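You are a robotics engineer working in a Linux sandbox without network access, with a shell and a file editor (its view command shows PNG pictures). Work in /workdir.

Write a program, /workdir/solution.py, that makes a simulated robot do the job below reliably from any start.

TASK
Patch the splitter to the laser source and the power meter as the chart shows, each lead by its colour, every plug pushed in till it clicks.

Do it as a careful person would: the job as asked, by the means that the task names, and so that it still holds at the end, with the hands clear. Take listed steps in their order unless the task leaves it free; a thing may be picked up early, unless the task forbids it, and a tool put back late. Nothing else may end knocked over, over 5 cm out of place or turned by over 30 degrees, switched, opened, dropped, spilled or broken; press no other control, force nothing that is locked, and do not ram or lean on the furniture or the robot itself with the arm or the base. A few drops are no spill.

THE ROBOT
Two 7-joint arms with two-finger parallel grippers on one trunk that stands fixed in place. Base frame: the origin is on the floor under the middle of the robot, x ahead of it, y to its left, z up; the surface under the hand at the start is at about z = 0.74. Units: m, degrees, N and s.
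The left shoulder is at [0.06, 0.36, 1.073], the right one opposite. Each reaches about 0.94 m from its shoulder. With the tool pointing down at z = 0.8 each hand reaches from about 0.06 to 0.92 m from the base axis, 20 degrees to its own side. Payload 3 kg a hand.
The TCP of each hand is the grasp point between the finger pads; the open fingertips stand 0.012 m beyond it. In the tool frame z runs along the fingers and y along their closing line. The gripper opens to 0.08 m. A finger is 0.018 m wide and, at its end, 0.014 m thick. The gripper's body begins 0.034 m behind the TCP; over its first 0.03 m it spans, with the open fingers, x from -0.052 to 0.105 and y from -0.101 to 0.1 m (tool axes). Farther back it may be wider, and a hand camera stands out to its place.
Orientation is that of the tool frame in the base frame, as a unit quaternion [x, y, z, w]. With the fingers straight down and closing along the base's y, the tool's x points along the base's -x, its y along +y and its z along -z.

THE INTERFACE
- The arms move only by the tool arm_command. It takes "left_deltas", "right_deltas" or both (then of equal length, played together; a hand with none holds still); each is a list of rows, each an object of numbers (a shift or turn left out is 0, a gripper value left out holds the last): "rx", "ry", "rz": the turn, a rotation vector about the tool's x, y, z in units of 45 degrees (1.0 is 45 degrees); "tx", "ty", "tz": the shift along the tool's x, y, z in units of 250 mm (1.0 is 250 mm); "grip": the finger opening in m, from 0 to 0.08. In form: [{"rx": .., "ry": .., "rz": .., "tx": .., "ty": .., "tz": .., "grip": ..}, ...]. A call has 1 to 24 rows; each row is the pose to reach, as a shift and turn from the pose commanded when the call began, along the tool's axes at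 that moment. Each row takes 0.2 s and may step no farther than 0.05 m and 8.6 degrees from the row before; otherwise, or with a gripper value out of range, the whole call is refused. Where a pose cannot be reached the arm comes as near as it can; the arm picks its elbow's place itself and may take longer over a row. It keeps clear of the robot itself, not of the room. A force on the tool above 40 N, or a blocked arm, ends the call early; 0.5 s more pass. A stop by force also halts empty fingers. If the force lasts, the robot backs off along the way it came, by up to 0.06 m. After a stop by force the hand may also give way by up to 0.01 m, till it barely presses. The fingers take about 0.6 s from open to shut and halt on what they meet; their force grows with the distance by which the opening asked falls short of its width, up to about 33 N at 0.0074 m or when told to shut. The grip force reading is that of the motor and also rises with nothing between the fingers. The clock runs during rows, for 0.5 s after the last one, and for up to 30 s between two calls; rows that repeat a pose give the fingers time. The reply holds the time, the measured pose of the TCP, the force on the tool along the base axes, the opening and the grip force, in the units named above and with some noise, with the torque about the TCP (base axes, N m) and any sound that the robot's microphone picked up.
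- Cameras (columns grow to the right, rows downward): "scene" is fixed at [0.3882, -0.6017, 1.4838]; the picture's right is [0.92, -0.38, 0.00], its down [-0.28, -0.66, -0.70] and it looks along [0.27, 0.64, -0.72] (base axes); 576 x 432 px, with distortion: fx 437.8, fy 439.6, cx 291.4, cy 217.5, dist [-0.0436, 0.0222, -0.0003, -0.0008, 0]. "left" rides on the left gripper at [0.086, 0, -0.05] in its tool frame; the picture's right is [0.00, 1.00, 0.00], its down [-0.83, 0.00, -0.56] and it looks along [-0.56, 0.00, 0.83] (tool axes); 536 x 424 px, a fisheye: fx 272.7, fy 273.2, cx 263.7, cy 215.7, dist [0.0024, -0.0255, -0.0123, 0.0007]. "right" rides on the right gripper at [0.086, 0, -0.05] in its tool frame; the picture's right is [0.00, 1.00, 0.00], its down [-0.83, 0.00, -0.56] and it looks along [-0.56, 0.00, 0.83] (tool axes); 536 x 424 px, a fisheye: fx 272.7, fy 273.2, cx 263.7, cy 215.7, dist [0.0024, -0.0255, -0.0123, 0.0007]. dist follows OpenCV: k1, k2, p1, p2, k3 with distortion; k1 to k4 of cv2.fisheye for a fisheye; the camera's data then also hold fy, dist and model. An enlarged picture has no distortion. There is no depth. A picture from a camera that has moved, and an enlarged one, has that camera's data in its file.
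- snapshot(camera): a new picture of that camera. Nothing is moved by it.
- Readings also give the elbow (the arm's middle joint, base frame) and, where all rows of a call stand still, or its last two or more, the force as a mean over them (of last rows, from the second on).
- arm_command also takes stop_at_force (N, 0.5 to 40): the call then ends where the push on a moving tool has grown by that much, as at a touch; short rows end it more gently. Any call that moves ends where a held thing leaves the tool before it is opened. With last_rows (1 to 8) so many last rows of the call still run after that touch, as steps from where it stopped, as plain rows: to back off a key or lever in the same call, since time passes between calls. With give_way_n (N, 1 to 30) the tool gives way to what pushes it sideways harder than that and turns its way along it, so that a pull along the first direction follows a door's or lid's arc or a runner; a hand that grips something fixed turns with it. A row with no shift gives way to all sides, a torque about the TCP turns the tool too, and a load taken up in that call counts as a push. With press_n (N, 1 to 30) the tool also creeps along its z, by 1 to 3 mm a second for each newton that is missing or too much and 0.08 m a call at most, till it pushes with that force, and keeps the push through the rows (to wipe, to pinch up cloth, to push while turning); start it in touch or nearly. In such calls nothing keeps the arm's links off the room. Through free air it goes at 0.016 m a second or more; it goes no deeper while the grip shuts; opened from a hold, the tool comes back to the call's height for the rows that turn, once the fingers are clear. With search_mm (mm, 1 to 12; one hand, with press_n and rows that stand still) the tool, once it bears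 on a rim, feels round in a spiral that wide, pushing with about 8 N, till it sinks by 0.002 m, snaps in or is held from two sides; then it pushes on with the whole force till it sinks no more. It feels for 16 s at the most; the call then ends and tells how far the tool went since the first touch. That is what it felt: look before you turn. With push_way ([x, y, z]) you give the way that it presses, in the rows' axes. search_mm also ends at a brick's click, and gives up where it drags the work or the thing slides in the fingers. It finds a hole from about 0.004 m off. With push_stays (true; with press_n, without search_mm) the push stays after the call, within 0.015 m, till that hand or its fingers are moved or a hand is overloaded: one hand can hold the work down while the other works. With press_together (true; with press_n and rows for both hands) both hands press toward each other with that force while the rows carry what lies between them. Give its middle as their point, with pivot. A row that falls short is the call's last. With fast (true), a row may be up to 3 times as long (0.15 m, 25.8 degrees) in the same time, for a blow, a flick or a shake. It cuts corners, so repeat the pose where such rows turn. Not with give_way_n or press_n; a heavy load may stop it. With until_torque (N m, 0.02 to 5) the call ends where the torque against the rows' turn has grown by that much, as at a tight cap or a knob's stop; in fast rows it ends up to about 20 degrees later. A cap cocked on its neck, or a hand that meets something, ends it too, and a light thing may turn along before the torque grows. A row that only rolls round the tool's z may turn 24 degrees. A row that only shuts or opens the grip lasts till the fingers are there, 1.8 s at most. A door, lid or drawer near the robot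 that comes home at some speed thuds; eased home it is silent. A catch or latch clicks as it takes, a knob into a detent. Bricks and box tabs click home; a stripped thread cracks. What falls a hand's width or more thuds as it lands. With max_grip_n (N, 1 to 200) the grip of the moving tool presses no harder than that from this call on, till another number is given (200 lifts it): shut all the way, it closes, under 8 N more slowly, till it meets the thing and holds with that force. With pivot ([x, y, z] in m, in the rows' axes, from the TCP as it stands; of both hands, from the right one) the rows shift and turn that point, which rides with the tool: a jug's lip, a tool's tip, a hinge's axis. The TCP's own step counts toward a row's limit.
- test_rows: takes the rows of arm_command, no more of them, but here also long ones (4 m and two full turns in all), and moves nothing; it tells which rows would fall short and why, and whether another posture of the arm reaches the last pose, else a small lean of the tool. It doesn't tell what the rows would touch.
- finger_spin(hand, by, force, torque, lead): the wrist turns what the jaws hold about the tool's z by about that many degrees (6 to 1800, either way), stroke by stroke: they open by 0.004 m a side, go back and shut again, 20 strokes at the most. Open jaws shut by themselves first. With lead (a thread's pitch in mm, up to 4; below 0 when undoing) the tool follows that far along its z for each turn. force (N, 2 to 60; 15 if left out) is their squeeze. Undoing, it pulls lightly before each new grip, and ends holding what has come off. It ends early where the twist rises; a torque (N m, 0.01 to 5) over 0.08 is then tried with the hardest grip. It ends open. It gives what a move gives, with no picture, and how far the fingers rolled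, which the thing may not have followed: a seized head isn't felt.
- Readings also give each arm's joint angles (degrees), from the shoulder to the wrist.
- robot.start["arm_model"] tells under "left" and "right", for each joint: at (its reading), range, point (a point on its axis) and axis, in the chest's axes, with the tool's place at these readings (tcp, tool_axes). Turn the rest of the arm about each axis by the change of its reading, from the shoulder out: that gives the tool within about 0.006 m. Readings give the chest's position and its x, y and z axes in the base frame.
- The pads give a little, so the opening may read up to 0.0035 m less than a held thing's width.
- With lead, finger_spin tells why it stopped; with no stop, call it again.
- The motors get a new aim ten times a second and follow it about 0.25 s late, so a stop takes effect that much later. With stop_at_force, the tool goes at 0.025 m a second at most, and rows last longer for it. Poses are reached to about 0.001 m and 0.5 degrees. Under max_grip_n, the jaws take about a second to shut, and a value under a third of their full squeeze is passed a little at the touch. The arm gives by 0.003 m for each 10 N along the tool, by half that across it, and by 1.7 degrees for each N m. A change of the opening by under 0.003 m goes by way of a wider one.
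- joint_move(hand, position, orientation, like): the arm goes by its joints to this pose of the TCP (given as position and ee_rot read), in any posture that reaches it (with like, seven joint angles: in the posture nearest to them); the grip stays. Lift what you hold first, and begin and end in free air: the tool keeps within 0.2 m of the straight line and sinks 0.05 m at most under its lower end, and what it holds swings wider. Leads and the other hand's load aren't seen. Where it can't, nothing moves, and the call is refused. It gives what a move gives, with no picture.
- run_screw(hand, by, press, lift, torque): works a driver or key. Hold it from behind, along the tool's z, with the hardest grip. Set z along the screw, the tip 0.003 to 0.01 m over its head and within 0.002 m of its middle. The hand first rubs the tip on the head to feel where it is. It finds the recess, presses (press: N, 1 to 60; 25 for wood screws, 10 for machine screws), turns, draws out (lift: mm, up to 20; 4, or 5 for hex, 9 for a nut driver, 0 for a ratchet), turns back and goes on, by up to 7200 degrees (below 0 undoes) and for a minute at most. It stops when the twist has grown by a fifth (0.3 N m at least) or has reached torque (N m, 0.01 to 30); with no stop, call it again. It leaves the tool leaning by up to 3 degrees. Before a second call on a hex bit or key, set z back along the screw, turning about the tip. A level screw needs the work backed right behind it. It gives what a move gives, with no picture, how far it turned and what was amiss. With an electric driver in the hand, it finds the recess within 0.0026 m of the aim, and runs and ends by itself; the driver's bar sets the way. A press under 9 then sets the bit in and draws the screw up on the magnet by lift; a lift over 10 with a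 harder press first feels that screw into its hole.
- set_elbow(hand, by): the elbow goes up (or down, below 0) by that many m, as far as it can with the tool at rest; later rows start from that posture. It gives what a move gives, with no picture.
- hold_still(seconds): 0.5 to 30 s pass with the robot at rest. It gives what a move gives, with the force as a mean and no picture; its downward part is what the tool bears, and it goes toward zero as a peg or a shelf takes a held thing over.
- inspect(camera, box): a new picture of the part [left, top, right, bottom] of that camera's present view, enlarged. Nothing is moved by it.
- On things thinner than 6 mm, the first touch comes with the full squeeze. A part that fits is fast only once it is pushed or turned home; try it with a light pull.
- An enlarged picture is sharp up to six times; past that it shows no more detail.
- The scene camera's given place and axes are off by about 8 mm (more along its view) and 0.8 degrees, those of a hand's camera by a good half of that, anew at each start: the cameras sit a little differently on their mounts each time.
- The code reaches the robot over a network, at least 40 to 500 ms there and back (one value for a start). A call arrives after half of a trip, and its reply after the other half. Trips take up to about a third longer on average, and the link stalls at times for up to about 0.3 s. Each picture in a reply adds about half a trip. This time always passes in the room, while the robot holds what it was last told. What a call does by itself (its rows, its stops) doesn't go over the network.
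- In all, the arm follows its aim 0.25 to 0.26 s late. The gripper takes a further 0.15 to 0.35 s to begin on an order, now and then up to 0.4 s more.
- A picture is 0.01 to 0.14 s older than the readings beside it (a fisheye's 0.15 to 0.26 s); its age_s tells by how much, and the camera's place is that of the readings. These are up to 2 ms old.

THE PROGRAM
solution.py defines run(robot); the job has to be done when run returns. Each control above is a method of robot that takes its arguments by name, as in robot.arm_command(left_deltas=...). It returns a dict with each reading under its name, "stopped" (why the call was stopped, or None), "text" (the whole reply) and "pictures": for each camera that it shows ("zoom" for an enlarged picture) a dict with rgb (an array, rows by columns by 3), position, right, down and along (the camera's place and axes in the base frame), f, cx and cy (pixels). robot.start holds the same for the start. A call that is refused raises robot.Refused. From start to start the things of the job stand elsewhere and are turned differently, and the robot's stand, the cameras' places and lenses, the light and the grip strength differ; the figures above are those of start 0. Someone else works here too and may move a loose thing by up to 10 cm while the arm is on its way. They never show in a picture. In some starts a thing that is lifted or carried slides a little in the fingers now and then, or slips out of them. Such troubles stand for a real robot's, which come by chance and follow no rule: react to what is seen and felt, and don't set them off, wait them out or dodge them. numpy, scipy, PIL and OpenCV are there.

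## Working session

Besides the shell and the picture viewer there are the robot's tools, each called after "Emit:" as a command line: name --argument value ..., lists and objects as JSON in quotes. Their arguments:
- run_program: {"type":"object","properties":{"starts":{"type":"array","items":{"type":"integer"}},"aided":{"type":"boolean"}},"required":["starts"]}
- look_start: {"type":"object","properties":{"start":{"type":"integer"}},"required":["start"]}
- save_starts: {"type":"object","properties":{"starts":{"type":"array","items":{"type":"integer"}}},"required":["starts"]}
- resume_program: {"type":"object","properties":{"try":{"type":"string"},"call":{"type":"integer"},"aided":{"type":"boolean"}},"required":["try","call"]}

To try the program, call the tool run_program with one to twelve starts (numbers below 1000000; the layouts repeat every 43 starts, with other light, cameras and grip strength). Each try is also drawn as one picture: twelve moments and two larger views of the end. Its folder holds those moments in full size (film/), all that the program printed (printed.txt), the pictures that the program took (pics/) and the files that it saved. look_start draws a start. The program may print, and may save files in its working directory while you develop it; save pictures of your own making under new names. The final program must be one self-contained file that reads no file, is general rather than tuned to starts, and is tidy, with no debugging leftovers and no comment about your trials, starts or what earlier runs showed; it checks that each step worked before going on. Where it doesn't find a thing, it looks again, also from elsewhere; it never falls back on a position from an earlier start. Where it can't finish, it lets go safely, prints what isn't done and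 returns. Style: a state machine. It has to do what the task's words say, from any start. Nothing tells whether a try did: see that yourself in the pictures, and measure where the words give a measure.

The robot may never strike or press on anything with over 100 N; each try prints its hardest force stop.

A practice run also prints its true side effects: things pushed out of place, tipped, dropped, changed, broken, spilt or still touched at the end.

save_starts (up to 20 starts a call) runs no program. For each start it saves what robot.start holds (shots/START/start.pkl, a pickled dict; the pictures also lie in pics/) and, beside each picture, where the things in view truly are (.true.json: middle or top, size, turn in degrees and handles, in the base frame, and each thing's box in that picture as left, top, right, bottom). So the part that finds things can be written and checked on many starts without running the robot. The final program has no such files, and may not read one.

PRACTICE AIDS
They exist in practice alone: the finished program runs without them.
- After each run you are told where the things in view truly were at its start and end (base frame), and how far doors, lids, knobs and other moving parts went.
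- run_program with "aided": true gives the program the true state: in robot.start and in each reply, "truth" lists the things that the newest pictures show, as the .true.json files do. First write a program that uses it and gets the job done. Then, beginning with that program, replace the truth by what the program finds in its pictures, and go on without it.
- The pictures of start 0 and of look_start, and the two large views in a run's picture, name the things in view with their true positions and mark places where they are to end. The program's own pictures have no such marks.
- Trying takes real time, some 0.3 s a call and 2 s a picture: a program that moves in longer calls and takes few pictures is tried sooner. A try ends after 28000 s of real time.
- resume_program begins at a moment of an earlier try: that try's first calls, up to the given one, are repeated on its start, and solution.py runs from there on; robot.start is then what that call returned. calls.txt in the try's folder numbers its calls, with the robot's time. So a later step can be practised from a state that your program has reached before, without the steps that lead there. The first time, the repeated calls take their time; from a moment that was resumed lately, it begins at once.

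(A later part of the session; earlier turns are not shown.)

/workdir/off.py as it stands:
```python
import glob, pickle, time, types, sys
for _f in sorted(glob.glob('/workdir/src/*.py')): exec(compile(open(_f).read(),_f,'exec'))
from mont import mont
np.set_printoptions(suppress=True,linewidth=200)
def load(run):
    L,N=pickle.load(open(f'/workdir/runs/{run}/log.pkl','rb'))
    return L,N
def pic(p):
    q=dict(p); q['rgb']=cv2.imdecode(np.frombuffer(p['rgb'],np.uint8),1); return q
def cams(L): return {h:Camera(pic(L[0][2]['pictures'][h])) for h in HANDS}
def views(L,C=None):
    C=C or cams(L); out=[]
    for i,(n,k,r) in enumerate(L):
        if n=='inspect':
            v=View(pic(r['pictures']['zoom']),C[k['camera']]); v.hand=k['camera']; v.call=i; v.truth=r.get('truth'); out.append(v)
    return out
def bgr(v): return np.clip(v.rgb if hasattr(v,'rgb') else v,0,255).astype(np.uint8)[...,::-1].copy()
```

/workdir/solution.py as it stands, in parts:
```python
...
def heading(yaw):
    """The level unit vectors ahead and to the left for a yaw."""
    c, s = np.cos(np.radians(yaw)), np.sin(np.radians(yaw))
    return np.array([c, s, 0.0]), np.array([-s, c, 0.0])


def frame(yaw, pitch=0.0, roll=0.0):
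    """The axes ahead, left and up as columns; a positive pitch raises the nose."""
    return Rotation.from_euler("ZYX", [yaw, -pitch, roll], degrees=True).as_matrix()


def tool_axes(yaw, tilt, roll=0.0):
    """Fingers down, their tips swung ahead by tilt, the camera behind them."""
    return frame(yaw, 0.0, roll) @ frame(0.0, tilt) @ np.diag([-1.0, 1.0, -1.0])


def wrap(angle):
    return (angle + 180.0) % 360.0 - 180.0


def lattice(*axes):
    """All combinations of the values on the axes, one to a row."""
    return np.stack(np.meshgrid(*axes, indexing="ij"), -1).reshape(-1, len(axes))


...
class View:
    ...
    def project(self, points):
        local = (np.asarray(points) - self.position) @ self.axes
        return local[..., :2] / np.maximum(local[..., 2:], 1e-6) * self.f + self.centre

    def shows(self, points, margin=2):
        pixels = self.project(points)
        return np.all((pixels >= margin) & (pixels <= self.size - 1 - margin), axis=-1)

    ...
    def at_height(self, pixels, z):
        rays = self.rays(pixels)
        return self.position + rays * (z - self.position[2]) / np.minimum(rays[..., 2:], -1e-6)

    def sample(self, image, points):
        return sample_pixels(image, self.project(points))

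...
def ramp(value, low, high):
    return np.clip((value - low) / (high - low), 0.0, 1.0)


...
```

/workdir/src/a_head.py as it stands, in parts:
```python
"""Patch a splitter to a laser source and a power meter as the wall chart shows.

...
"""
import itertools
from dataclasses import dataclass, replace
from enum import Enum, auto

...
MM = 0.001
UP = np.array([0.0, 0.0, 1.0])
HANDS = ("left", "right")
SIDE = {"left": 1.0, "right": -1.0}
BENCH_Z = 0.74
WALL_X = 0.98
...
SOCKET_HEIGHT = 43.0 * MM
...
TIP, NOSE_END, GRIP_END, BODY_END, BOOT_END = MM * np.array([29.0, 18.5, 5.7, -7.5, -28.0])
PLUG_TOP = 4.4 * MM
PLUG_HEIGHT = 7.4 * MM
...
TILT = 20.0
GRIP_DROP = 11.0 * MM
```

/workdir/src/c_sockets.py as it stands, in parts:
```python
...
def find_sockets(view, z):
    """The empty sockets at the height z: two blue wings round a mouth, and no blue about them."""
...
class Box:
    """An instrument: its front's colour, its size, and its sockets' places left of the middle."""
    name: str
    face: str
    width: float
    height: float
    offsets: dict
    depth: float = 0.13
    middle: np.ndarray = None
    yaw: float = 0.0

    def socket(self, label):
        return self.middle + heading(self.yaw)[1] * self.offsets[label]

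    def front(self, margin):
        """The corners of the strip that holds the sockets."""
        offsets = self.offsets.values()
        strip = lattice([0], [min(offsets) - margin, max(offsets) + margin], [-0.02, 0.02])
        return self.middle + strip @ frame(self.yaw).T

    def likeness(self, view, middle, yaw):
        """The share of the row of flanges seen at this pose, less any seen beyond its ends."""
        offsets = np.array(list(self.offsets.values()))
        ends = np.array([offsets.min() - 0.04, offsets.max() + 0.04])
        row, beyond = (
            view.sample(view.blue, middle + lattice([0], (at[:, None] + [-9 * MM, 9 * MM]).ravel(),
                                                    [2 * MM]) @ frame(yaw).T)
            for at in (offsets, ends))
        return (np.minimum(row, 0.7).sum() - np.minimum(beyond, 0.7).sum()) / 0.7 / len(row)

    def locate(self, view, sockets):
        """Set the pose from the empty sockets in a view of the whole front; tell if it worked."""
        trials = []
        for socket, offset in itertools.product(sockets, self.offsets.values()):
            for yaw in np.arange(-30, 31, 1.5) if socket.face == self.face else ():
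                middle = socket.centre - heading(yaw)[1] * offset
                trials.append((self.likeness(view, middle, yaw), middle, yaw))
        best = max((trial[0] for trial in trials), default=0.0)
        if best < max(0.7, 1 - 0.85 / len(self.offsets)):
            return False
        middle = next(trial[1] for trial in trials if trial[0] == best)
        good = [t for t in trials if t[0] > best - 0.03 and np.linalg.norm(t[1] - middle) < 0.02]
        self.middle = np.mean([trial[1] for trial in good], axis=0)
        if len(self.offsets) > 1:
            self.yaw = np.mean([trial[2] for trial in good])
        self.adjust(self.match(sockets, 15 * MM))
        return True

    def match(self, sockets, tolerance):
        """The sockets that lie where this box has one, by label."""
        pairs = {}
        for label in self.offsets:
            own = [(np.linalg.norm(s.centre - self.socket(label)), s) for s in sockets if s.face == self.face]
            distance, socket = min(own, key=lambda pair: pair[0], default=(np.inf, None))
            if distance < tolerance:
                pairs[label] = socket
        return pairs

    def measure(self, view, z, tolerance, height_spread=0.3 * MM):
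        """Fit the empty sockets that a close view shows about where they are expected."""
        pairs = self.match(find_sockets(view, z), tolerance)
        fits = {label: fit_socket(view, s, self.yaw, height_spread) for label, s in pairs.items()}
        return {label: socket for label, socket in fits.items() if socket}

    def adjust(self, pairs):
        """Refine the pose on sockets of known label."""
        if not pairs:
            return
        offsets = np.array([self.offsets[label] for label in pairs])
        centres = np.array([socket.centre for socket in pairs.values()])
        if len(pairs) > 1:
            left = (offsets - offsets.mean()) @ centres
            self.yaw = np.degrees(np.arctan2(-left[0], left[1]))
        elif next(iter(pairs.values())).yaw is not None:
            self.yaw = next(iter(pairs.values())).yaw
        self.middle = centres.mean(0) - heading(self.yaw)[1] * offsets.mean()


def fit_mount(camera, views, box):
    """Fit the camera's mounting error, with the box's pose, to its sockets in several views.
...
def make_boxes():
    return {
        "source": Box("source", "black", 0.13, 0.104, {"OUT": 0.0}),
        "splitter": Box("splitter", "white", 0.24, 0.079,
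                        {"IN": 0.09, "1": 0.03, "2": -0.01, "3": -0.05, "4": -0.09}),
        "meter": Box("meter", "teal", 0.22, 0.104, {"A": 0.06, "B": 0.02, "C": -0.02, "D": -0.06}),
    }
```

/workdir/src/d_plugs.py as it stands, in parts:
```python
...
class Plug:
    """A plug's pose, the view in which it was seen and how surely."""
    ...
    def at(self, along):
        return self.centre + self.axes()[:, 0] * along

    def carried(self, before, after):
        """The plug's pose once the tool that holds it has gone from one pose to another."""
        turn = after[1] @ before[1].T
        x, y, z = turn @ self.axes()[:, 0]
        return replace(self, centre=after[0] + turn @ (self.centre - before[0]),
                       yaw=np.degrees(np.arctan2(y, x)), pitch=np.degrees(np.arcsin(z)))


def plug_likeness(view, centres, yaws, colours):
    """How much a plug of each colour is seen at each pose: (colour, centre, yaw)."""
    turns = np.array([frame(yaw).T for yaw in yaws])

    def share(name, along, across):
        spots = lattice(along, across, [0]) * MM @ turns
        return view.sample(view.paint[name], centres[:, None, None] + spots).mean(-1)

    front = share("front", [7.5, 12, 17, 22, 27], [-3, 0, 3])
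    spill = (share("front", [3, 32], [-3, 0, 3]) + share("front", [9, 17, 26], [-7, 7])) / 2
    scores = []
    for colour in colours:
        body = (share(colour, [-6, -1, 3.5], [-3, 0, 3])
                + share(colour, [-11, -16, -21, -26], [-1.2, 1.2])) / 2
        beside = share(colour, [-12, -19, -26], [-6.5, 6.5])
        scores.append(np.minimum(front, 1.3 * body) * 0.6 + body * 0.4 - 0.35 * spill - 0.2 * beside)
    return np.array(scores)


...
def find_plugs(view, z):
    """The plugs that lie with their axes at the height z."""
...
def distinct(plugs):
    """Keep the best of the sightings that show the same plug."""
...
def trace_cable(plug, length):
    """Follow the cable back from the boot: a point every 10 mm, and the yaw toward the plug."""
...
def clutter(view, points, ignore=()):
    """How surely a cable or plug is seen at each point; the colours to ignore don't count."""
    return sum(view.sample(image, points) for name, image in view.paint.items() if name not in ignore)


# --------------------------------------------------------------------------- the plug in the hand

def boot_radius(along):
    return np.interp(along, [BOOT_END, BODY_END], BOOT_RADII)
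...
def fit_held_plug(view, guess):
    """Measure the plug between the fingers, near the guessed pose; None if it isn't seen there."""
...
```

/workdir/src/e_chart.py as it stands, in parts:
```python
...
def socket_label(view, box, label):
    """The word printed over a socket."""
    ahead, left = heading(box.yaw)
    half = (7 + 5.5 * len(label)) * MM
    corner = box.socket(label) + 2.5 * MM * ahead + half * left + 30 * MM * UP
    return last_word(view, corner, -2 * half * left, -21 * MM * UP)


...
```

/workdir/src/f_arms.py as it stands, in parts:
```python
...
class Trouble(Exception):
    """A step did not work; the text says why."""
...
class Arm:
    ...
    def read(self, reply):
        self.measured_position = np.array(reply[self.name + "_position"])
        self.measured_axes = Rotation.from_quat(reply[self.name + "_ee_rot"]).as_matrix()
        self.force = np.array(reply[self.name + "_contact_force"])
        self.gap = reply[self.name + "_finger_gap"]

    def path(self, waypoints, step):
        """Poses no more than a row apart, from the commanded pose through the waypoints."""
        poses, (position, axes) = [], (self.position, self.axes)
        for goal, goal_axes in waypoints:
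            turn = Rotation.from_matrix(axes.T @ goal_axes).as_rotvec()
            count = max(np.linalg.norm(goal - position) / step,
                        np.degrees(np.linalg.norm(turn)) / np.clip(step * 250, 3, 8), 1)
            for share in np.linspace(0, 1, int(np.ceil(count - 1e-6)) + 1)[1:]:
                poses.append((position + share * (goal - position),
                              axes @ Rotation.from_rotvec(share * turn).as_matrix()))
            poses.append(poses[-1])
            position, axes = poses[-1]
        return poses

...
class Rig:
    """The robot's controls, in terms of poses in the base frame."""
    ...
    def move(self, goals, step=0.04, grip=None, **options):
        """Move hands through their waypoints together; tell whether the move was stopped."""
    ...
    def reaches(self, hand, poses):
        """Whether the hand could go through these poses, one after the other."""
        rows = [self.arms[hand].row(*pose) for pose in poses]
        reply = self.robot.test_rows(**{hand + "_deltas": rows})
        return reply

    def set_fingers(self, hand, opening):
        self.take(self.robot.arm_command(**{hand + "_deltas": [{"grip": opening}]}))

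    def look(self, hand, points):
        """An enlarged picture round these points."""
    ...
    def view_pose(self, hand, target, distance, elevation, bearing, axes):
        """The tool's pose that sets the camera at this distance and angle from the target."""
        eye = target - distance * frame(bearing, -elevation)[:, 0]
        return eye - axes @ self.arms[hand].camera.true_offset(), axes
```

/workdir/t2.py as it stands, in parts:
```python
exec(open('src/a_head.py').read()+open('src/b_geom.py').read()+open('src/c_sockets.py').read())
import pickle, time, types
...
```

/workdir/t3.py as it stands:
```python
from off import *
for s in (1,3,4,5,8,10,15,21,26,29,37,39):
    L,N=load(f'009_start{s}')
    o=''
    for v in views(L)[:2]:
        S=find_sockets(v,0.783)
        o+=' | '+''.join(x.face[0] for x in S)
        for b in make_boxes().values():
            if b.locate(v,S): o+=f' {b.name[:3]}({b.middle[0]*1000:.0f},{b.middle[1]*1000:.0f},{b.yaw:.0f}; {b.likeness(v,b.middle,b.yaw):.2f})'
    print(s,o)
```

```bash
cd /workdir && python - <<'E'
s=open('src/a_head.py').read()
s=s.replace("import itertools\nfrom dataclasses import dataclass, replace","import itertools\nfrom collections import Counter\nfrom dataclasses import dataclass, field, replace")
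s+='''HAND_YAWS = (-150.0, 100.0)
TRIES_PER_SOCKET = 8
'''
open('src/a_head.py','w').write(s)

s=open('src/c_sockets.py').read()
a=s.index('    middle: np.ndarray = None'); b=s.index('    def match(')
s=s[:a]+'''    middle: np.ndarray = None
    yaw: float = 0.0
    plugged: dict = field(default_factory=dict)

    def socket(self, label):
        return self.middle + heading(self.yaw)[1] * self.offsets[label]

    def empty(self):
        return [label for label in self.offsets if label not in self.plugged]

    def front(self, margin):
        """The corners of the strip that holds the sockets."""
        offsets = self.offsets.values()
        strip = lattice([0], [min(offsets) - margin, max(offsets) + margin], [-0.02, 0.03])
        return self.middle + strip @ frame(self.yaw).T

    def encloses(self, points, margin):
        """Whether any point lies within the margin of the box or of a plug in it."""
        back, left, up = ((points - self.middle) @ frame(self.yaw)).T
        inside = ((np.abs(back - self.depth / 2 - 2 * MM) < self.depth / 2 + margin)
                  & (np.abs(left) < self.width / 2 + margin)
                  & (up < self.height - SOCKET_HEIGHT + margin))
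        for label in self.plugged:
            inside |= ((np.abs(back + 25 * MM) < 25 * MM + margin) & (up < PLUG_TOP + margin)
                       & (np.abs(left - self.offsets[label]) < 5 * MM + margin))
        return inside.any()

    def likeness(self, view, middle, yaw):
        """The share of the flanges and plugs seen at this pose, less any flange beyond the row's ends."""
        def share(image, offset, back, left, up):
            points = middle + (lattice(back, left, up) * MM + [0, offset, 0]) @ frame(yaw).T
            return min(view.sample(image, points).mean() / 0.7, 1.0) if view.shows(points).all() else None

        total = 0.0
        for label, offset in self.offsets.items():
            shares = [share(view.blue, offset, [0], [way * 9], [0, 3]) for way in (-1, 1)]
            if label in self.plugged:
                shares += [share(view.paint[self.plugged[label]], offset, [-17, -23], [0], [3])] * 2
            total += np.mean([0.5 if part is None else part for part in shares])
        for offset in (min(self.offsets.values()) - 0.04, max(self.offsets.values()) + 0.04):
            total -= share(view.blue, offset, [0], [-9, 9], [2]) or 0.0
        return total / len(self.offsets)

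    def locate(self, view, sockets):
        """Set the pose from a view of the front and the empty sockets in it; tell if it worked."""
        yaws = np.arange(-40, 41, 2.0) if len(self.offsets) > 1 else [self.yaw]
        trials = [(socket.centre - heading(yaw)[1] * self.offsets[label], yaw)
                  for socket in sockets if socket.face == self.face
                  for label in self.empty() for yaw in yaws]
        if self.middle is not None:
            trials = [trial for trial in trials if np.linalg.norm(trial[0] - self.middle) < 0.15]
        scores = np.array([self.likeness(view, *trial) for trial in trials])
        if not trials or scores.max() < 0.7:
            return False
        best = trials[scores.argmax()][0]
        good = [trial for trial, score in zip(trials, scores)
                if score > scores.max() - 0.03 and np.linalg.norm(trial[0] - best) < 0.02]
        self.middle, self.yaw = (np.mean(part, axis=0) for part in zip(*good))
        self.adjust(self.match(sockets, 12 * MM))
        return True

'''+s[b:]
s=s.replace('''        for label in self.offsets:
            own = [''','''        for label in self.empty():
            own = [''')
open('src/c_sockets.py','w').write(s)

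s=open('src/f_arms.py').read()
s=s.replace('''        reply = self.robot.test_rows(**{hand + "_deltas": rows})
        return reply
''','''        return "fall short" not in self.robot.test_rows(**{hand + "_deltas": rows})["text"]
''')
s=s.replace('''    def path(self, waypoints''','''    def pose(self):
        return self.measured_position, self.measured_axes

    def path(self, waypoints''')
s=s.replace('''    def set_fingers(self''','''    def shift(self, hand, offset, **options):
        arm = self.arms[hand]
        return self.move({hand: [(arm.position + offset, arm.axes)]}, **options)

    def go(self, hand, *poses, **options):
        """Move so that the measured pose becomes each of these; a stop is trouble."""
        arm = self.arms[hand]
        lag = (arm.position - arm.measured_position, arm.measured_axes.T @ arm.axes)
        if self.move({hand: [(position + lag[0], axes @ lag[1]) for position, axes in poses]}, **options):
            raise Trouble(f"the {hand} hand was stopped on its way")

    def set_fingers(self''')
s=s.replace('''[{"grip": opening}]}))
''','''[{"grip": opening}]}))
        self.settled = False
''')
open('src/f_arms.py','w').write(s)

s=open('src/d_plugs.py').read()
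s=s.replace('''

def plug_likeness(''','''
    def tool_pose_for(self, pose, tip, yaw, pitch):
        """Where the tool, now at this pose, has to go for the plug's tip and axes to be as given."""
        turn = frame(yaw, pitch) @ self.axes().T
        return tip + turn @ (pose[0] - self.at(TIP)), turn @ pose[1]


def plug_likeness(''')
s=s.replace('''

# --------------------------------------------------------------------------- the plug in the hand''','''

def is_seated(view, box, label, colour):
    """Whether a plug of this colour is seen in the socket, with its whole nose inside."""
    shifts = lattice(np.arange(-14, 14.1), np.arange(-10, 10.1), [0]) * MM

    def share(image, back, left, up):
        points = shifts[:, None] + lattice(back, left, up) * MM
        return view.sample(image, box.socket(label) + points @ frame(box.yaw).T).mean(1)

    top = [PLUG_TOP / MM]
    flange = share(view.blue, [0], [-9, 9], [-4.5, 0, 4.5]) - share(view.blue, [0], [-15, 15], [0])
    flange -= share(view.blue, [1], [-9, 9], [-10, 11])
    grip = share(view.paint["front"], [-4, -7, -10], [-2, 2], top)
    body = share(view.paint[colour], [-15.5, -19, -23], [-2, 2], top)
    return np.min([flange / 0.7, grip, body], axis=0).max() > 0.6


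# --------------------------------------------------------------------------- the plug in the hand''')
open('src/d_plugs.py','w').write(s)
E
cat > src/g_grips.py <<'E'


# --------------------------------------------------------------------------- grips

@dataclass
class Grip:
    """A way to take hold of a lead, with the TCP over a point that lies along from the plug's middle."""
    along: float
    point: np.ndarray
    yaw: float
    tilt: float
    opening: float
    fit_to_insert: bool
    cost: float

    def pose(self, bench, back=0.0):
        """The tool's pose with the fingertips on the bench, or drawn back from there."""
        axes, lean = tool_axes(self.yaw, self.tilt), np.radians(self.tilt)
        height = bench + (12 * np.cos(lean) + 9 * np.sin(lean)) * MM
        return np.array([*self.point[:2], height]) - back * axes[:, 2], axes


def hand_points(pose, opening):
    """Points on the outside of the gripper: its body, the block in front, the camera, the fingers."""
    half = opening / 2 / MM
    points = np.vstack([lattice([-22, 0, 22], np.linspace(-101, 101, 21), [-34, -60, -90]),
                        lattice([-52, -28], [-16, 0, 16], [-47, -65, -85]),
                        lattice([60, 80, 102], [-22, 0, 22], [-48, -75]),
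                        lattice([-9, 9], [-half - 14, half + 14], [10, -10]),
                        lattice([-9, 9], [-half - 32, half + 32], [-25])])
    return pose[0] + points * MM @ pose[1].T


def places_to_hold(plug):
    """Places on a plug and on its cable: (along, point, the lead's yaw there, cost)."""
    places = [(along * MM, plug.at(along * MM), plug.yaw, cost)
              for along, cost in ((-3, 0.0), (1, 0.2), (-7, 0.3), (10, 3.0), (18, 3.5), (-15, 3.5), (-22, 4.0))]
    for count, (point, yaw) in enumerate(trace_cable(plug, 0.11)[1:], 2):
        places.append((BOOT_END - count * 10 * MM, point, yaw, 6.0 + 0.05 * count))
    return places


def plan_grips(plug, boxes, bench):
    """The grips that keep the hand off the boxes, best first; things under the fingers cost most."""
    grips = []
    for along, point, lead_yaw, place_cost in places_to_hold(plug):
        for skew, reverse, tilt in itertools.product((0, -10, 10, -20, 20), (0, 180), (TILT, 0.0)):
            yaw = wrap(lead_yaw + skew + reverse)
            direct = place_cost < 1 and tilt == TILT and not reverse
            if not HAND_YAWS[0] <= yaw <= HAND_YAWS[1] or (along < BOOT_END and tilt):
                continue
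            opening = (18 + 0.35 * abs(skew)) * MM
            cost = (place_cost if direct else max(place_cost, 2.8)) + 0.03 * abs(skew) + 0.3 * bool(reverse)
            grip = Grip(along, point, yaw, tilt, opening, direct, cost + 0.004 * abs(yaw))
            outside = np.vstack([hand_points(grip.pose(bench, back), opening) for back in (0, 0.025, 0.05)])
            if any(box.encloses(outside, 5 * MM) for box in boxes):
                continue
            reach = np.arange(7.5, opening / 2 / MM + 16, 1.5)
            under = point + lattice(np.arange(-9, 13, 1.5), [*-reach, *reach], [0]) * MM @ frame(yaw).T
            crowded = clutter(plug.view, under).mean()
            grip.cost += 4 * ramp(crowded, 0.005, 0.05) + 15 * crowded
            grips.append(grip)
    return sorted(grips, key=lambda grip: grip.cost)


def cover_ahead(plug, along):
    """How far to draw the plug back to get it out from under what lies on it ahead of the fingers."""
    stations = np.arange(max(along + 8 * MM, BOOT_END), TIP + 6 * MM, MM)
    points = np.array([plug.at(station) for station in stations])
    own = plug.view.sample(plug.view.paint[plug.colour], points) * (stations > GRIP_END + 3 * MM)
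    covered = clutter(plug.view, points, ("front", plug.colour)) + own > 0.7
    return TIP - stations[covered].min() + 12 * MM if covered.sum() > 1 else 0.0


def free_places(plug, views, boxes, anchor, goal_y):
    """Places on the bench to lay the plug, best first: bare, in its lead's reach, toward the goal."""
    nearest = min(box.front(0.03)[:, 0].min() for box in boxes)
    places = lattice(nearest - np.arange(0.10, 0.23, 0.015), np.arange(-0.42, 0.42, 0.015), [plug.centre[2]])
    patch = lattice(np.arange(-35, 40, 4), np.arange(-36, 37, 4), [0]) * MM
    crowded = np.max([clutter(view, places[:, None] + patch, (plug.colour,)) for view in views], axis=0)
    cost = (60 * crowded.mean(1) + 5 * np.linalg.norm(places - plug.centre, axis=1)
            + 8 * np.abs(places[:, 1] - goal_y))
    if anchor is not None:
        cost += 200 * np.maximum(np.linalg.norm(places - anchor, axis=1) - 0.3, 0)
    return places[np.argsort(cost)]
E
cat > src/h_job.py <<'E'


# --------------------------------------------------------------------------- the job

class State(Enum):
    FIND_BOXES = auto()
    CALIBRATE = auto()
    READ_CHART = auto()
    SURVEY = auto()
    CHOOSE = auto()
    PICK = auto()
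    LAY_DOWN = auto()
    CARRY = auto()
    ALIGN = auto()
    PUSH = auto()
    RELEASE = auto()
    CHECK = auto()
    RECOVER = auto()
    PARK = auto()
    DONE = auto()


@dataclass
class Task:
    """One plug on its way to one socket. If another hand must insert it, it is handed on via the bench."""
    plug: Plug
    box: Box
    label: str
    grip: Grip
    hand: str
    inserter: str
    misses: int = 0


class Job:
    """The state machine: each state is a method that gives the next state, or raises Trouble."""

    def __init__(self, robot):
        self.rig = Rig(robot)
        self.boxes = make_boxes()
        self.labels, self.chart = {}, {}
        self.views, self.plugs = [], []
        self.task = None
        self.held = None  # the plug between the fingers, and the tool's pose when it was there
        self.tries = Counter()
        self.stalls = 0
        self.unconfirmed = []

    def run(self):
        state = State.FIND_BOXES
        while state is not State.DONE:
            try:
                state = getattr(self, state.name.lower())()
            except (Trouble, self.rig.robot.Refused) as trouble:
                print(f"{state.name}: {trouble}")
                self.stalls += 1
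                state = State.DONE if state is State.PARK else State.RECOVER
        self.report()

    # ----------------------------------------------------------------------- helpers

    def bench(self, hand):
        return self.rig.arms[hand].camera.socket_z - SOCKET_HEIGHT

    def box_of(self, label):
        return next(box for box in self.boxes.values() if label in box.offsets)

    def open_labels(self):
        return [label for box in self.boxes.values() for label in box.empty()]

    def rest_pose(self, hand):
        return np.array([0.55, 0.42 * SIDE[hand], 0.99]), tool_axes(0, 0)

    def raise_hands(self):
        """Bring the fingertips over the tops of the boxes."""
        low = {hand: [(arm.position - arm.axes[:, 2] * (0.88 - arm.position[2]), arm.axes)]
               for hand, arm in self.rig.arms.items() if arm.position[2] < 0.865}
        if low:
            self.rig.move(low, step=0.02)

    def locate_boxes(self, views):
        """Bring the boxes' poses up to date, each from the nearest view that shows it."""
        sockets = {id(view): find_sockets(view, view.camera.socket_z) for view in views}
        for box in self.boxes.values():
            for view in sorted(views, key=lambda view: np.linalg.norm(view.project(box.middle) - view.size / 2)):
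                if box.locate(view, sockets[id(view)]):
                    break

    def held_plug(self):
        plug, pose = self.held
        return plug.carried(pose, self.rig.arms[self.task.hand].pose())

    def measure_held(self):
        """Look at the plug between the fingers; it may have slid in them."""
        arm, guess = self.rig.arms[self.task.hand], self.held_plug()
        if arm.gap < 4 * MM:
            raise Trouble("the plug has left the fingers")
        span = guess.centre + lattice([-0.033, 0.032], [-0.012, 0.012], [-0.009, 0.009]) @ guess.axes().T
        plug = fit_held_plug(self.rig.look(arm.name, span), guess)
        if plug is None:
            raise Trouble(f"no {guess.colour} plug is seen between the fingers")
        self.held = plug, arm.pose()
        return plug

    def pose_at_socket(self, back, left=0.0, up=0.0):
        """The tool's pose for the plug's tip to stand so far from the socket's mouth, pointing at it."""
        box, pose = self.task.box, self.rig.arms[self.task.hand].pose()
        tip = box.socket(self.task.label) + frame(box.yaw) @ [-back, left, up]
        return self.held_plug().tool_pose_for(pose, tip, box.yaw, 0.0)

    # ----------------------------------------------------------------------- getting ready

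    def find_boxes(self):
        """Sweep along the back of the bench till all three fronts are found."""
        self.boxes, self.labels = make_boxes(), {}
        back = 0.04 * (self.stalls % 3)
        self.rig.move({hand: [(np.array([0.56 - back, y, 0.98 + back]), tool_axes(0, TILT))]
                       for hand, y in zip(HANDS, (0.14, -0.22))})
        z = BENCH_Z + SOCKET_HEIGHT
        for hand, y in (("left", 0.02), ("right", -0.24), ("left", 0.24), ("right", -0.08), ("right", -0.4)):
            missing = [box for box in self.boxes.values() if box.middle is None]
            if missing:
                view = self.rig.look(hand, lattice([0.72, 0.84], [y - 0.2, y + 0.2], [z]))
                sockets = find_sockets(view, z)
                for box in missing:
                    box.locate(view, sockets)
        if any(box.middle is None for box in self.boxes.values()):
            raise Trouble("not all three instruments are seen")
        return State.CALIBRATE

    def calibrate(self):
        """Each hand looks at a row of sockets from six poses, which shows how its camera is mounted."""
        own = {"left": self.boxes["splitter"], "right": self.boxes["meter"]}
        views = {hand: [] for hand in HANDS}
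        for distance, elevation, bearing, *lean in (
                (0.21, 45, 0, 0, 0, 0), (0.21, 38, -20, -40, 10, 0), (0.22, 38, 0, 0, 10, 22),
                (0.21, 38, 20, 40, 10, 0), (0.25, 26, 0, 0, 30, -22), (0.22, 28, 0, 0, 20, 0)):
            self.rig.move({hand: [self.rig.view_pose(hand, box.middle + [0, 0.03 * SIDE[hand], 0], distance,
                                                     elevation, bearing, tool_axes(*lean))]
                           for hand, box in own.items()})
            for hand, box in own.items():
                views[hand].append(self.rig.look(hand, box.front(0.04)))
        for hand, box in own.items():
            if fit_mount(self.rig.arms[hand].camera, views[hand], box) > 0.35 * MM:
                raise Trouble(f"the {hand} camera's views of the {box.name} don't agree")
            self.labels.update({label: socket_label(views[hand][-1], box, label) for label in box.offsets})
        return State.READ_CHART

    def read_chart(self):
        """The left hand takes a close look at the source while the right one reads the chart."""
        source, y = self.boxes["source"], self.boxes["splitter"].middle[1] - 0.04
        back = 0.04 * (self.stalls % 3)
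        self.rig.move({"left": [(self.rig.arms["left"].position + 0.04 * UP, tool_axes(0, TILT)),
                                self.rig.view_pose("left", source.middle, 0.22, 30, 0, tool_axes(0, TILT))],
                       "right": [(np.array([0.58 - back, y - 0.08, 0.98]), tool_axes(0, 55))]})
        view = self.rig.look("left", source.front(0.05))
        fits = source.measure(view, view.camera.socket_z, 35 * MM)
        if not fits:
            raise Trouble("the source's socket is not seen")
        source.adjust(fits)
        self.labels.update({label: socket_label(view, source, label) for label in source.offsets})
        view = self.rig.look("right", lattice([WALL_X], [y - 0.27 - back, y + 0.27 + back], [0.85, 1.15]))
        self.chart = all(self.labels.values()) and read_chart(view, self.labels)
        if not self.chart:
            raise Trouble("the chart can't be read")
        self.stalls = 0
        return State.SURVEY

    # ----------------------------------------------------------------------- one plug

    def survey(self):
        """Look the bench over from above; after a stall, from farther back or farther out."""
        if not self.open_labels():
            return State.CHECK
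        back, out = ((0.0, 0.0), (0.1, 0.0), (0.0, 0.12), (-0.08, -0.04))[self.stalls % 4]
        self.raise_hands()
        middles = {hand: SIDE[hand] * (0.22 + out) - 0.04 for hand in HANDS}
        self.rig.move({hand: [(np.array([0.586 - back, y, 0.99]), tool_axes(0, 0))] for hand, y in middles.items()},
                      grip=dict.fromkeys(HANDS, 0.018))
        self.views = [
            self.rig.look(hand, lattice([0.47 - back, 0.83], y + way * np.array([-0.04, 0.27]), [BENCH_Z]))
            for hand, y in middles.items() for way in (-1, 1)]
        self.locate_boxes(self.views)
        plugs = [plug for view in self.views
                 for plug in find_plugs(view, view.camera.socket_z - SOCKET_HEIGHT + 6 * MM)
                 if not self.is_plugged_in(plug)]
        self.plugs = distinct(plugs)
        return State.CHOOSE

    def is_plugged_in(self, plug):
        """Whether this sighting is of a plug in a socket, or of a blue part of a box."""
        raised = plug.view.at_height(plug.view.project(plug.at(NOSE_END)), plug.view.camera.socket_z + PLUG_TOP)
        return any(np.linalg.norm((raised - box.socket(label))[:2]) < 15 * MM or box.encloses(plug.centre[None], 0)
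                   for box in self.boxes.values() for label in box.offsets)

    def order_cost(self, plug, label):
        """Finish a lead once begun, go from the middle outward, and don't cross a lead's two ends."""
        ends = [end for end, colour in self.chart.items() if colour == plug.colour and end != label]
        y, goal = plug.centre[1], self.box_of(label).socket(label)[1]
        cost = 4 * abs(y + 0.1) + 0.8 * self.tries[label]
        if ends[0] not in self.open_labels():
            return cost - 2.5
        for other in self.plugs:
            if other.colour == plug.colour and other is not plug:
                way = np.sign(y - other.centre[1])
                cost += 4 * (way * (goal - self.box_of(ends[0]).socket(ends[0])[1]) < 0)
                cost += 2 * (way * (goal - other.centre[1]) < 0.04) + 2 * abs(goal - y)
        return cost

    def choose(self):
        """Take the cheapest pair of plug and socket, and a hand that reaches them."""
        labels = [label for label in self.open_labels() if self.tries[label] < TRIES_PER_SOCKET]
        if not labels:
            return State.CHECK
        options = []
        for plug in self.plugs:
            wanted = [label for label in labels if self.chart[label] == plug.colour]
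            grips = plan_grips(plug, self.boxes.values(), BENCH_Z) if wanted else []
            options += [(grips[0].cost + self.order_cost(plug, label), plug, label, grips)
                        for label in wanted if grips]
        for _, plug, label, grips in sorted(options, key=lambda option: option[0]):
            box = self.box_of(label)
            near_first = sorted(HANDS, key=lambda hand: -SIDE[hand] * (box.socket(label) + plug.centre)[1])
            inserters = [hand for hand in near_first if self.reaches_socket(hand, box, label)]
            for hand in sorted(near_first, key=lambda hand: hand not in inserters) if inserters else ():
                grip = self.reachable_grip(hand, grips)
                if grip:
                    self.task = Task(plug, box, label, grip, hand, hand if hand in inserters else inserters[0])
                    self.tries[label] += 1
                    return State.PICK
        raise Trouble("no plug for the empty sockets is seen where a hand can take it")

    def reaches_socket(self, hand, box, label):
        """Whether the hand can push a plug home here, even if the box gives way a little."""
        axes, ahead = tool_axes(box.yaw, TILT), heading(box.yaw)[0]
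        mouth = box.socket(label) + GRIP_DROP * UP
        return self.rig.reaches(hand, [(mouth - 0.1 * ahead + 0.05 * UP, axes), (mouth - 0.05 * ahead, axes),
                                       (mouth - 0.005 * ahead, axes)])

    def reachable_grip(self, hand, grips):
        tested = []
        for grip in grips:
            if len(tested) < 4 and all(abs(grip.yaw - yaw) > 15 for yaw in tested):
                tested.append(grip.yaw)
                if self.rig.reaches(hand, [grip.pose(BENCH_Z, back) for back in (0.12, -0.005)]):
                    return grip
        return None

    def pick(self):
        """Look at the plug from close by, go down round it till the fingertips touch, and shut them."""
        task, rig = self.task, self.rig
        hand, arm, bench = task.hand, rig.arms[task.hand], self.bench(task.hand)
        idle = next(other for other in HANDS if other != hand)
        rig.move({hand: [rig.view_pose(hand, task.plug.centre, 0.21, 90 - TILT, task.grip.yaw,
                                       tool_axes(task.grip.yaw, -10))], idle: [self.rest_pose(idle)]})
        rear = min(task.grip.along, BOOT_END) - 0.04
        view = rig.look(hand, task.plug.centre + lattice([rear, 0.05], [-0.055, 0.055], [0]) @ task.plug.axes().T)
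        plugs = [plug for plug in find_plugs(view, bench + PLUG_HEIGHT)
                 if plug.colour == task.plug.colour and np.linalg.norm(plug.centre - task.plug.centre) < 0.025]
        if not plugs:
            raise Trouble(f"the {task.plug.colour} plug is no longer where it was")
        task.plug = plug = min(plugs, key=lambda plug: np.linalg.norm(plug.centre - task.plug.centre))
        task.grip = grip = self.reachable_grip(hand, plan_grips(plug, self.boxes.values(), bench))
        if grip is None:
            raise Trouble(f"the {plug.colour} plug can't be taken where it lies")
        rig.move({hand: [grip.pose(bench, 0.115)]}, step=0.02, grip={hand: grip.opening})
        rig.go(hand, grip.pose(bench, 0.016), step=0.01, stop_at_force=8)
        lag = arm.position - arm.measured_position
        position, axes = grip.pose(bench, -0.003)
        rig.move({hand: [(position + lag, axes)]}, step=0.002, stop_at_force=3)
        rig.shift(hand, 0.7 * MM * UP)
        rig.set_fingers(hand, 0.0)
        if arm.gap < (1 * MM if grip.along < BOOT_END else 3 * MM):
            raise Trouble(f"the fingers missed the {plug.colour} lead")
        yaw = plug.yaw + wrap(2 * (grip.yaw - plug.yaw)) / 2
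        centre = arm.measured_position - heading(yaw)[0] * grip.along
        centre[2] = bench + PLUG_TOP
        self.held = Plug(plug.colour, centre, yaw), arm.pose()
        if grip.along < BOOT_END:
            return State.LAY_DOWN
        rig.go(hand, (arm.measured_position + 3 * MM * UP - heading(yaw)[0] * cover_ahead(plug, grip.along),
                      arm.measured_axes), step=0.01)
        square = 7.4 * MM < arm.gap < 9.4 * MM
        return State.CARRY if grip.fit_to_insert and square and hand == task.inserter else State.LAY_DOWN

    def lay_down(self):
        """Put the plug where it can be taken well; a lead held by its cable is drawn away from the boxes."""
        task, rig = self.task, self.rig
        hand, arm, bench = task.hand, rig.arms[task.hand], self.bench(task.hand)
        if task.grip.along < BOOT_END:
            away = -heading(task.plug.yaw)[0] - [1.0, 0.0, 0.0]
            away *= 0.08 / max(np.linalg.norm(away), 1.0)
            rig.shift(hand, away + 2 * MM * UP, step=0.01, stop_at_force=6)
        else:
            plug, (position, axes) = self.held_plug(), arm.pose()
            grip_yaw = np.degrees(np.arctan2(-axes[0, 1], axes[1, 1]))
            turn = np.clip(np.clip(wrap(plug.yaw), -15, 15) - wrap(plug.yaw), *(np.array(HAND_YAWS) - grip_yaw))
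            anchors = [box.socket(label) for box in self.boxes.values()
                       for label, colour in box.plugged.items() if colour == plug.colour]
            goal_y = plug.centre[1] if hand == task.inserter else 0.02 * SIDE[task.inserter]
            places = free_places(plug, self.views, self.boxes.values(), anchors[0] if anchors else None, goal_y)
            for place in places[:200:10]:
                grip = replace(task.grip, yaw=grip_yaw + turn, point=place + heading(plug.yaw + turn)[0] * task.grip.along)
                if rig.reaches(hand, [grip.pose(bench)]) and rig.reaches(task.inserter, [grip.pose(bench)]):
                    break
            else:
                raise Trouble("no place to lay the plug is in reach")
            low, low_axes = grip.pose(bench)
            high = bench + 0.1
            rig.go(hand, (np.array([*position[:2], high]), axes), (np.array([*low[:2], high]), low_axes), step=0.02)
            rig.go(hand, (low + 0.018 * UP, low_axes), step=0.01, stop_at_force=8)
            rig.shift(hand, -0.02 * UP, step=0.002, stop_at_force=3)
            rig.shift(hand, 0.7 * MM * UP)
        self.let_go()
        return State.SURVEY

    def let_go(self):
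        self.rig.set_fingers(self.task.hand, 0.018)
        self.held = None
        self.raise_hands()

    def carry(self):
        """Bring the plug in front of its socket, high enough to see the row of sockets under it."""
        task, rig = self.task, self.rig
        arm = rig.arms[task.hand]
        goal = self.pose_at_socket(0.06, up=0.052)
        rig.go(task.hand, (np.array([*arm.measured_position[:2], goal[0][2]]), arm.measured_axes), step=0.015)
        self.measure_held()
        goal = self.pose_at_socket(0.06, up=0.052)
        start = arm.measured_position
        line = start + np.linspace(0, 1, 12)[:, None] * (goal[0] - start)
        bow = 0.0
        while any(box.encloses(line - [bow, 0, 0] - 0.015 * UP, 0.035) for box in self.boxes.values()):
            bow += 0.01
        turned = [(start - [bow, 0, 0], arm.measured_axes), (goal[0] - [bow, 0, 0], goal[1])] if bow else []
        rig.go(task.hand, *turned, goal, step=0.02)
        for margin in (0.05, 0.15):
            view = rig.look(task.hand, task.box.front(margin))
            if task.box.locate(view, find_sockets(view, view.camera.socket_z)):
                task.box.adjust(task.box.measure(view, view.camera.socket_z, 12 * MM))
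                return State.ALIGN
        raise Trouble(f"the {task.box.name} is not seen where it was")

    def sight_socket(self):
        """Measure the socket from close by, past the plug's cable on one side or the other."""
        task, box = self.task, self.task.box
        for left in (0.02, -0.02, 0.0):
            self.rig.go(task.hand, self.pose_at_socket(0.018, left * SIDE[task.hand], 0.036), step=0.015)
            span = box.socket(task.label) + lattice([0], [-0.035, 0.035], [-0.015, 0.015]) @ frame(box.yaw).T
            view = self.rig.look(task.hand, span)
            socket = box.measure(view, view.camera.socket_z, 12 * MM).get(task.label)
            if socket:
                if len(box.empty()) == 1 or abs(socket.yaw - box.yaw) > 2:
                    box.yaw = socket.yaw
                box.middle = box.middle + socket.centre - box.socket(task.label)
                return
        raise Trouble(f"socket {task.label} is not seen")

    def align(self):
        """Close in on the socket's mouth, correcting by sight after every step."""
        task, box = self.task, self.task.box
        self.sight_socket()
        self.measure_held()
        others = [other if other is not box else replace(box, plugged={}) for other in self.boxes.values()]
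        if any(other.encloses(hand_points(self.pose_at_socket(NOSE_END - TIP), 0.009), 0) for other in others):
            raise Trouble("the hand would touch a box with the plug held like this")
        aim = MM * np.array(((0, 0), (0, 0), (0, -0.8), (0, 0.8), (0.8, 0), (-0.8, 0))[task.misses])
        self.rig.go(task.hand, self.pose_at_socket(0.018, *aim), step=0.01, stop_at_force=6)
        for back in (10, 6.5, 4.5, 4, 3.5, 3, 3, 3):
            miss = (self.measure_held().at(TIP) - box.socket(task.label)) @ frame(box.yaw)
            if miss[0] > -5.5 * MM and np.abs(miss[1:] - aim).max() < 0.4 * MM:
                break
            self.rig.go(task.hand, self.pose_at_socket(back * MM, *aim), step=0.004)
        return State.PUSH

    def depth(self):
        box = self.task.box
        return (self.held_plug().at(TIP) - box.socket(self.task.label)) @ heading(box.yaw)[0]

    def push(self):
        """Feel the nose into the mouth, then push on in short steps till the latch clicks."""
        task, rig = self.task, self.rig
        arm, ahead, clicks = rig.arms[task.hand], heading(task.box.yaw)[0], rig.clicks
        rig.shift(task.hand, ahead * (4.5 * MM - self.depth()), step=0.001, stop_at_force=3)
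        if self.depth() > 2.2 * MM:
            while rig.clicks == clicks and self.depth() < 0.04 and -arm.force @ ahead < 20 and arm.gap > 4 * MM:
                rig.shift(task.hand, ahead * 2 * MM)
        if rig.clicks > clicks:
            return State.RELEASE
        print(f"PUSH: no click at socket {task.label}, {self.depth() / MM:.0f} mm past its mouth")
        rig.shift(task.hand, -ahead * (self.depth() + 0.018), step=0.004, stop_at_force=15)
        task.misses += 1
        if task.misses > 5:
            raise Trouble(f"the plug doesn't go into socket {task.label}")
        return State.CARRY

    def release(self):
        """Let go, and see that the plug stays home."""
        task, box = self.task, self.task.box
        box.middle = box.middle + heading(box.yaw)[0] * (self.depth() - (TIP - NOSE_END))
        self.let_go()
        box.plugged[task.label] = task.plug.colour
        self.stalls = 0
        self.confirm(task.hand, box, [task.label])
        return State.SURVEY

    def confirm(self, hand, box, labels):
        """Look at plugged sockets, again from the sides if need be; give those that are not seen right."""
        for bearing in (0, 20, -20):
            target = np.mean([box.socket(label) for label in labels], axis=0)
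            self.rig.move({hand: [self.rig.view_pose(hand, target, 0.22, 42, box.yaw + bearing, tool_axes(box.yaw, 5))]})
            span = [box.socket(label) + lattice([-0.035, 0.01], [-0.035, 0.035], [0]) for label in labels]
            view = self.rig.look(hand, np.vstack(span))
            labels = [label for label in labels if not is_seated(view, box, label, box.plugged[label])]
            if not labels:
                break
        else:
            sockets = find_sockets(view, view.camera.socket_z)
            for label in replace(box, plugged={}).match(sockets, 12 * MM):
                if label in labels:
                    print(f"socket {label} is empty again")
                    del box.plugged[label]
        return [label for label in labels if label in box.plugged]

    # ----------------------------------------------------------------------- ending

    def check(self):
        """Go over every plugged socket once more."""
        self.raise_hands()
        before, self.unconfirmed = len(self.open_labels()), []
        for box in self.boxes.values():
            hand, idle = HANDS if box.middle[1] > -0.04 else HANDS[::-1]
            if box.plugged:
                self.rig.move({idle: [self.rest_pose(idle)]})
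                self.unconfirmed += self.confirm(hand, box, list(box.plugged))
        return State.SURVEY if len(self.open_labels()) > before else State.PARK

    def recover(self):
        """Put down what is held, get clear, and begin again from a look at the bench."""
        if self.held and self.rig.arms[self.task.hand].gap > 3 * MM and self.stalls < 9:
            return State.LAY_DOWN
        if self.task:
            self.let_go()
        if self.stalls >= 9:
            return State.PARK
        return State.SURVEY if self.chart else State.FIND_BOXES

    def park(self):
        self.raise_hands()
        self.rig.move({hand: [self.rest_pose(hand)] for hand in HANDS})
        return State.DONE

    def report(self):
        if self.open_labels():
            print("Not done: no plug in socket", ", ".join(self.open_labels()))
        if self.unconfirmed:
            print("Clicked, but not seen to be home: socket", ", ".join(self.unconfirmed))
        if not self.open_labels() and not self.unconfirmed:
            print("All five leads are patched; every plug clicked and is seen to be home.")


def run(robot):
    Job(robot).run()
E
cat > dev.py <<'E'


# ---- development wrapper (not part of the final file)
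import pickle as _pk, time as _tm, traceback as _tb
class _Log:
    def __init__(s,robot):
        s._r=robot; s.Refused=robot.Refused; s.log=[]; s.n=0; s.start=robot.start; s.log.append(('start',{},s.pack(robot.start))); s.truth=robot.start.get('truth'); s.t=0; s.notes=[]
    def pack(s,r):
        r2=dict(r); r2['pictures']={}
        for c,p in r.get('pictures',{}).items():
            q=dict(p); q['rgb']=cv2.imencode('.png',np.ascontiguousarray(p['rgb']))[1].tobytes(); r2['pictures'][c]=q
        return r2
    def __getattr__(s,name):
        f=getattr(s._r,name)
        def call(**k):
            r=f(**k); s.log.append((name,k,s.pack(r))); s.t=r.get('time_s',s.t)
            if r.get('truth'): s.truth=r['truth']
            return r
        return call
def _note(kind,**k): _L.notes.append(dict(kind=kind,call=len(_L.log)-1,t=_L.t,**k))
def _pl(p): return dict(colour=p.colour,centre=p.centre,yaw=float(p.yaw),pitch=float(p.pitch),score=float(p.score))
def _wrap(name,after):
    f=getattr(Job,name)
    def g(s,*a,**k):
        if name.upper() in State.__members__:
            _note('state',name=name,boxes={n:(b.middle,b.yaw,dict(b.plugged)) for n,b in s.boxes.items()},cams={h:(a.camera.error,a.camera.socket_z) for h,a in s.rig.arms.items()})
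            if len(_L.log)>_LIMIT: raise SystemExit('limit')
        try: r=f(s,*a,**k)
        except Trouble as e: _note('trouble',name=name,text=str(e)); raise
        if after: after(s,r)
        return r
    setattr(Job,name,g)
def _task(s,r):
    t=s.task
    if t: _note('task',plug=_pl(t.plug),label=t.label,hand=t.hand,inserter=t.inserter,grip=t.grip,gap=s.rig.arms[t.hand].gap,next=r.name) if t.grip is None else _note('task',plug=_pl(t.plug),label=t.label,hand=t.hand,inserter=t.inserter,grip=dict(vars(t.grip)),gap=s.rig.arms[t.hand].gap,next=r.name)
def _held(s,p):
    t=s.task; a=s.rig.arms[t.hand]; F=a.measured_axes@tool_axes(0,TILT).T
    _note('held',plug=_pl(p),rel=(p.centre-a.measured_position)@F,miss=(p.at(TIP)-t.box.socket(t.label))@frame(t.box.yaw),dyaw=p.yaw-t.box.yaw,tilt=np.degrees(np.arccos(-a.measured_axes[2,2])))
_A={'pick':_task,'measure_held':_held,'survey':lambda s,r:_note('plugs',plugs=[_pl(p) for p in s.plugs]),
    'push':lambda s,r:_note('push',next=r.name,label=s.task.label,depth=s.depth(),force=s.rig.arms[s.task.hand].force),'confirm':lambda s,r:_note('confirm',left=r)}
for _n in {x.name.lower() for x in State if x.name!='DONE'}|set(_A): _wrap(_n,_A.get(_n))
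_run=run; _LIMIT=1500
def run(robot):
    global _L
    _L=_Log(robot); t=_tm.time(); c=_tm.process_time()
    try: _run(_L)
    except BaseException: print(_tb.format_exc()[-1200:])
    finally:
        _pk.dump((_L.log,_L.notes),open('log.pkl','wb')); print(f'real {_tm.time()-t:.0f} cpu {_tm.process_time()-c:.0f} calls {len(_L.log)-1}')
E
cat > rep.py <<'E'
"""rep.py run [v]: compact account of a run"""
from off import *
def r1(x,k=1000,n=1): return ','.join(f'{v*k:.{n}f}' for v in np.ravel(x))
def account(run,verbose=False):
    L,N=load(run); line=''
    for n in N:
        k=n['kind']
        if k=='plugs': line+=f"\n[{n['call']}] {len(n['plugs'])}p "
        if k=='task':
            p,g=n['plug'],n['grip']; line+=f"{p['colour']}({r1(p['centre'][:2],n=0)},{p['yaw']:.0f})->{n['label']} {n['hand'][0]}{n['inserter'][0]} s{g['along']*1000:.0f} y{g['yaw']:.0f} t{g['tilt']:.0f} c{g['cost']:.1f} gap{n['gap']*1000:.1f} @{n['call']} {n['next'][:3]} "
        if k=='held':
            last=n
            if verbose: line+=f"\n     @{n['call']} rel {r1(n['rel'])} miss {r1(n['miss'])} dy {n['dyaw']:.1f} p {n['plug']['pitch']:.1f} tilt {n['tilt']:.0f} sc {n['plug']['score']:.2f} "
        if k=='push': line+=f"| aim {r1(last['miss'])} {n['next'][:3]}@{n['call']} d{n['depth']*1000:.0f} F{r1(n['force'],1,0)} "
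        if k=='trouble': line+=f"!!{n['name']}@{n['call']}: {n['text']} "
        if k=='confirm' and n['left']: line+=f"unconfirmed{n['left']} "
    print(run,line)
if __name__=='__main__':
    for run in sys.argv[1:]:
        if run!='v': account(run,'v' in sys.argv)
E
sed 's/_LIMIT=1500/_LIMIT=330/' dev.py > /tmp/d.py; cat src/*.py /tmp/d.py > solution.py; python -m pyflakes solution.py 2>&1 | head; python t3.py | cut -c1-150 | head -4
```

```text
python3.13: No module named pyflakes
1  | bwwwww sou(777,202,0; 1.00) spl(795,1,-1; 0.85) | wwwttttw spl(793,-4,1; 0.85) met(796,-274,-1; 1.00)
3  | wwwwb sou(781,215,0; 1.00) spl(751,11,1; 0.92) | wwwtttt spl(764,12,2; 0.80) met(771,-265,-2; 1.00)
4  | bwwww sou(783,207,0; 1.00) spl(801,-5,-0; 0.95) | ttttwwww spl(797,-7,-0; 0.90) met(783,-269,5; 1.00)
5  | wwwbw sou(770,216,0; 1.00) spl(768,-7,-4; 0.90) | wwwtttt spl(774,-7,-4; 0.85) met(788,-264,1; 1.00)
```

Emit:
run_program --starts '[4]' --aided true

```text
start 4: the program ran to its end; ended at 466 s after 335 calls; force stops 0; side effects: orange lead b is still touched; picture: runs/012_start4/film.png
truly, at the start (base frame, m): yellow test lead middle [0.603, 0.212, 0.742]; yellow plug middle [0.715, 0.258, 0.744], turned -79.0 degrees; yellow plug middle [0.738, 0.216, 0.744], turned -82.0 degrees; blue test lead middle [0.577, -0.19, 0.744]; blue plug middle [0.709, -0.186, 0.744], turned -102.0 degrees; blue plug middle [0.693, -0.249, 0.744], turned -101.0 degrees; orange test lead middle [0.596, 0.08, 0.742]; orange plug middle [0.722, 0.05, 0.744], turned -116.0 degrees; orange plug middle [0.697, 0.0, 0.744], turned -116.0 degrees; green test lead middle [0.603, -0.301, 0.742]; green plug middle [0.722, -0.358, 0.744], turned -123.0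 degrees; green plug middle [0.686, -0.396, 0.744], turned -128.0 degrees; red test lead middle [0.579, -0.119, 0.742]; red plug middle [0.7, -0.074, 0.744], turned -82.0 degrees; red plug middle [0.708, -0.129, 0.744], turned -82.0 degrees; power meter middle [0.85, -0.257, 0.792], turned -85.0 degrees
truly, at the end (base frame, m): yellow test lead middle [0.603, 0.212, 0.742]; yellow plug middle [0.715, 0.258, 0.744], turned -79.0 degrees; yellow plug middle [0.738, 0.216, 0.744], turned -82.0 degrees; blue test lead middle [0.648, -0.164, 0.742]; blue plug middle [0.748, -0.225, 0.744], turned -136.0 degrees; blue plug middle [0.734, -0.269, 0.744], turned -125.0 degrees; orange test lead middle [0.633, -0.137, 0.754]; orange plug middle [0.723, 0.044, 0.744], turned -32.0 degrees; orange plug middle [0.748, -0.245, 0.782], turned -85.0 degrees; green test lead middle [0.604, -0.3, 0.742]; green plug middle [0.722, -0.358, 0.744], turned -123.0 degrees; green plug middle [0.686, -0.396, 0.744], turned -128.0 degrees; red test lead middle [0.574, -0.303, 0.751]; red plug middle [0.562, -0.159, 0.747], turned -52.0 degrees; red plug middle [0.771, -0.324, 0.782], turned -85.0 degrees; power meter middle [0.85, -0.257, 0.792], turned -85.0 degrees
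ALIGN: the hand would touch a box with the plug held like this
ALIGN: the hand would touch a box with the plug held like this
ALIGN: the hand would touch a box with the plug held like this
ALIGN: the hand would touch a box with the plug held like this
PUSH: no click at socket B, 1 mm past its mouth
PUSH: no click at socket B, 2 mm past its mouth
Traceback (most recent call last):
  File "solution.py", line 1483, in run
    try: _run(_L)
         ~~~~^^^^
  File "solution.py", line 1437, in run
    Job(robot).run()
    ~~~~~~~~~~~~~~^^
  File "solution.py", line 1027, in run
    state = getattr(self, state.name.lower())()
  File "solution.py", line 1464, in g
    if len(_L.log)>_LIMIT: raise SystemExit('limit')
                           ^^^^^^^^^^^^^^^^^^^^^^^^^
SystemExit: limit

real 848 cpu 76 calls 335
```

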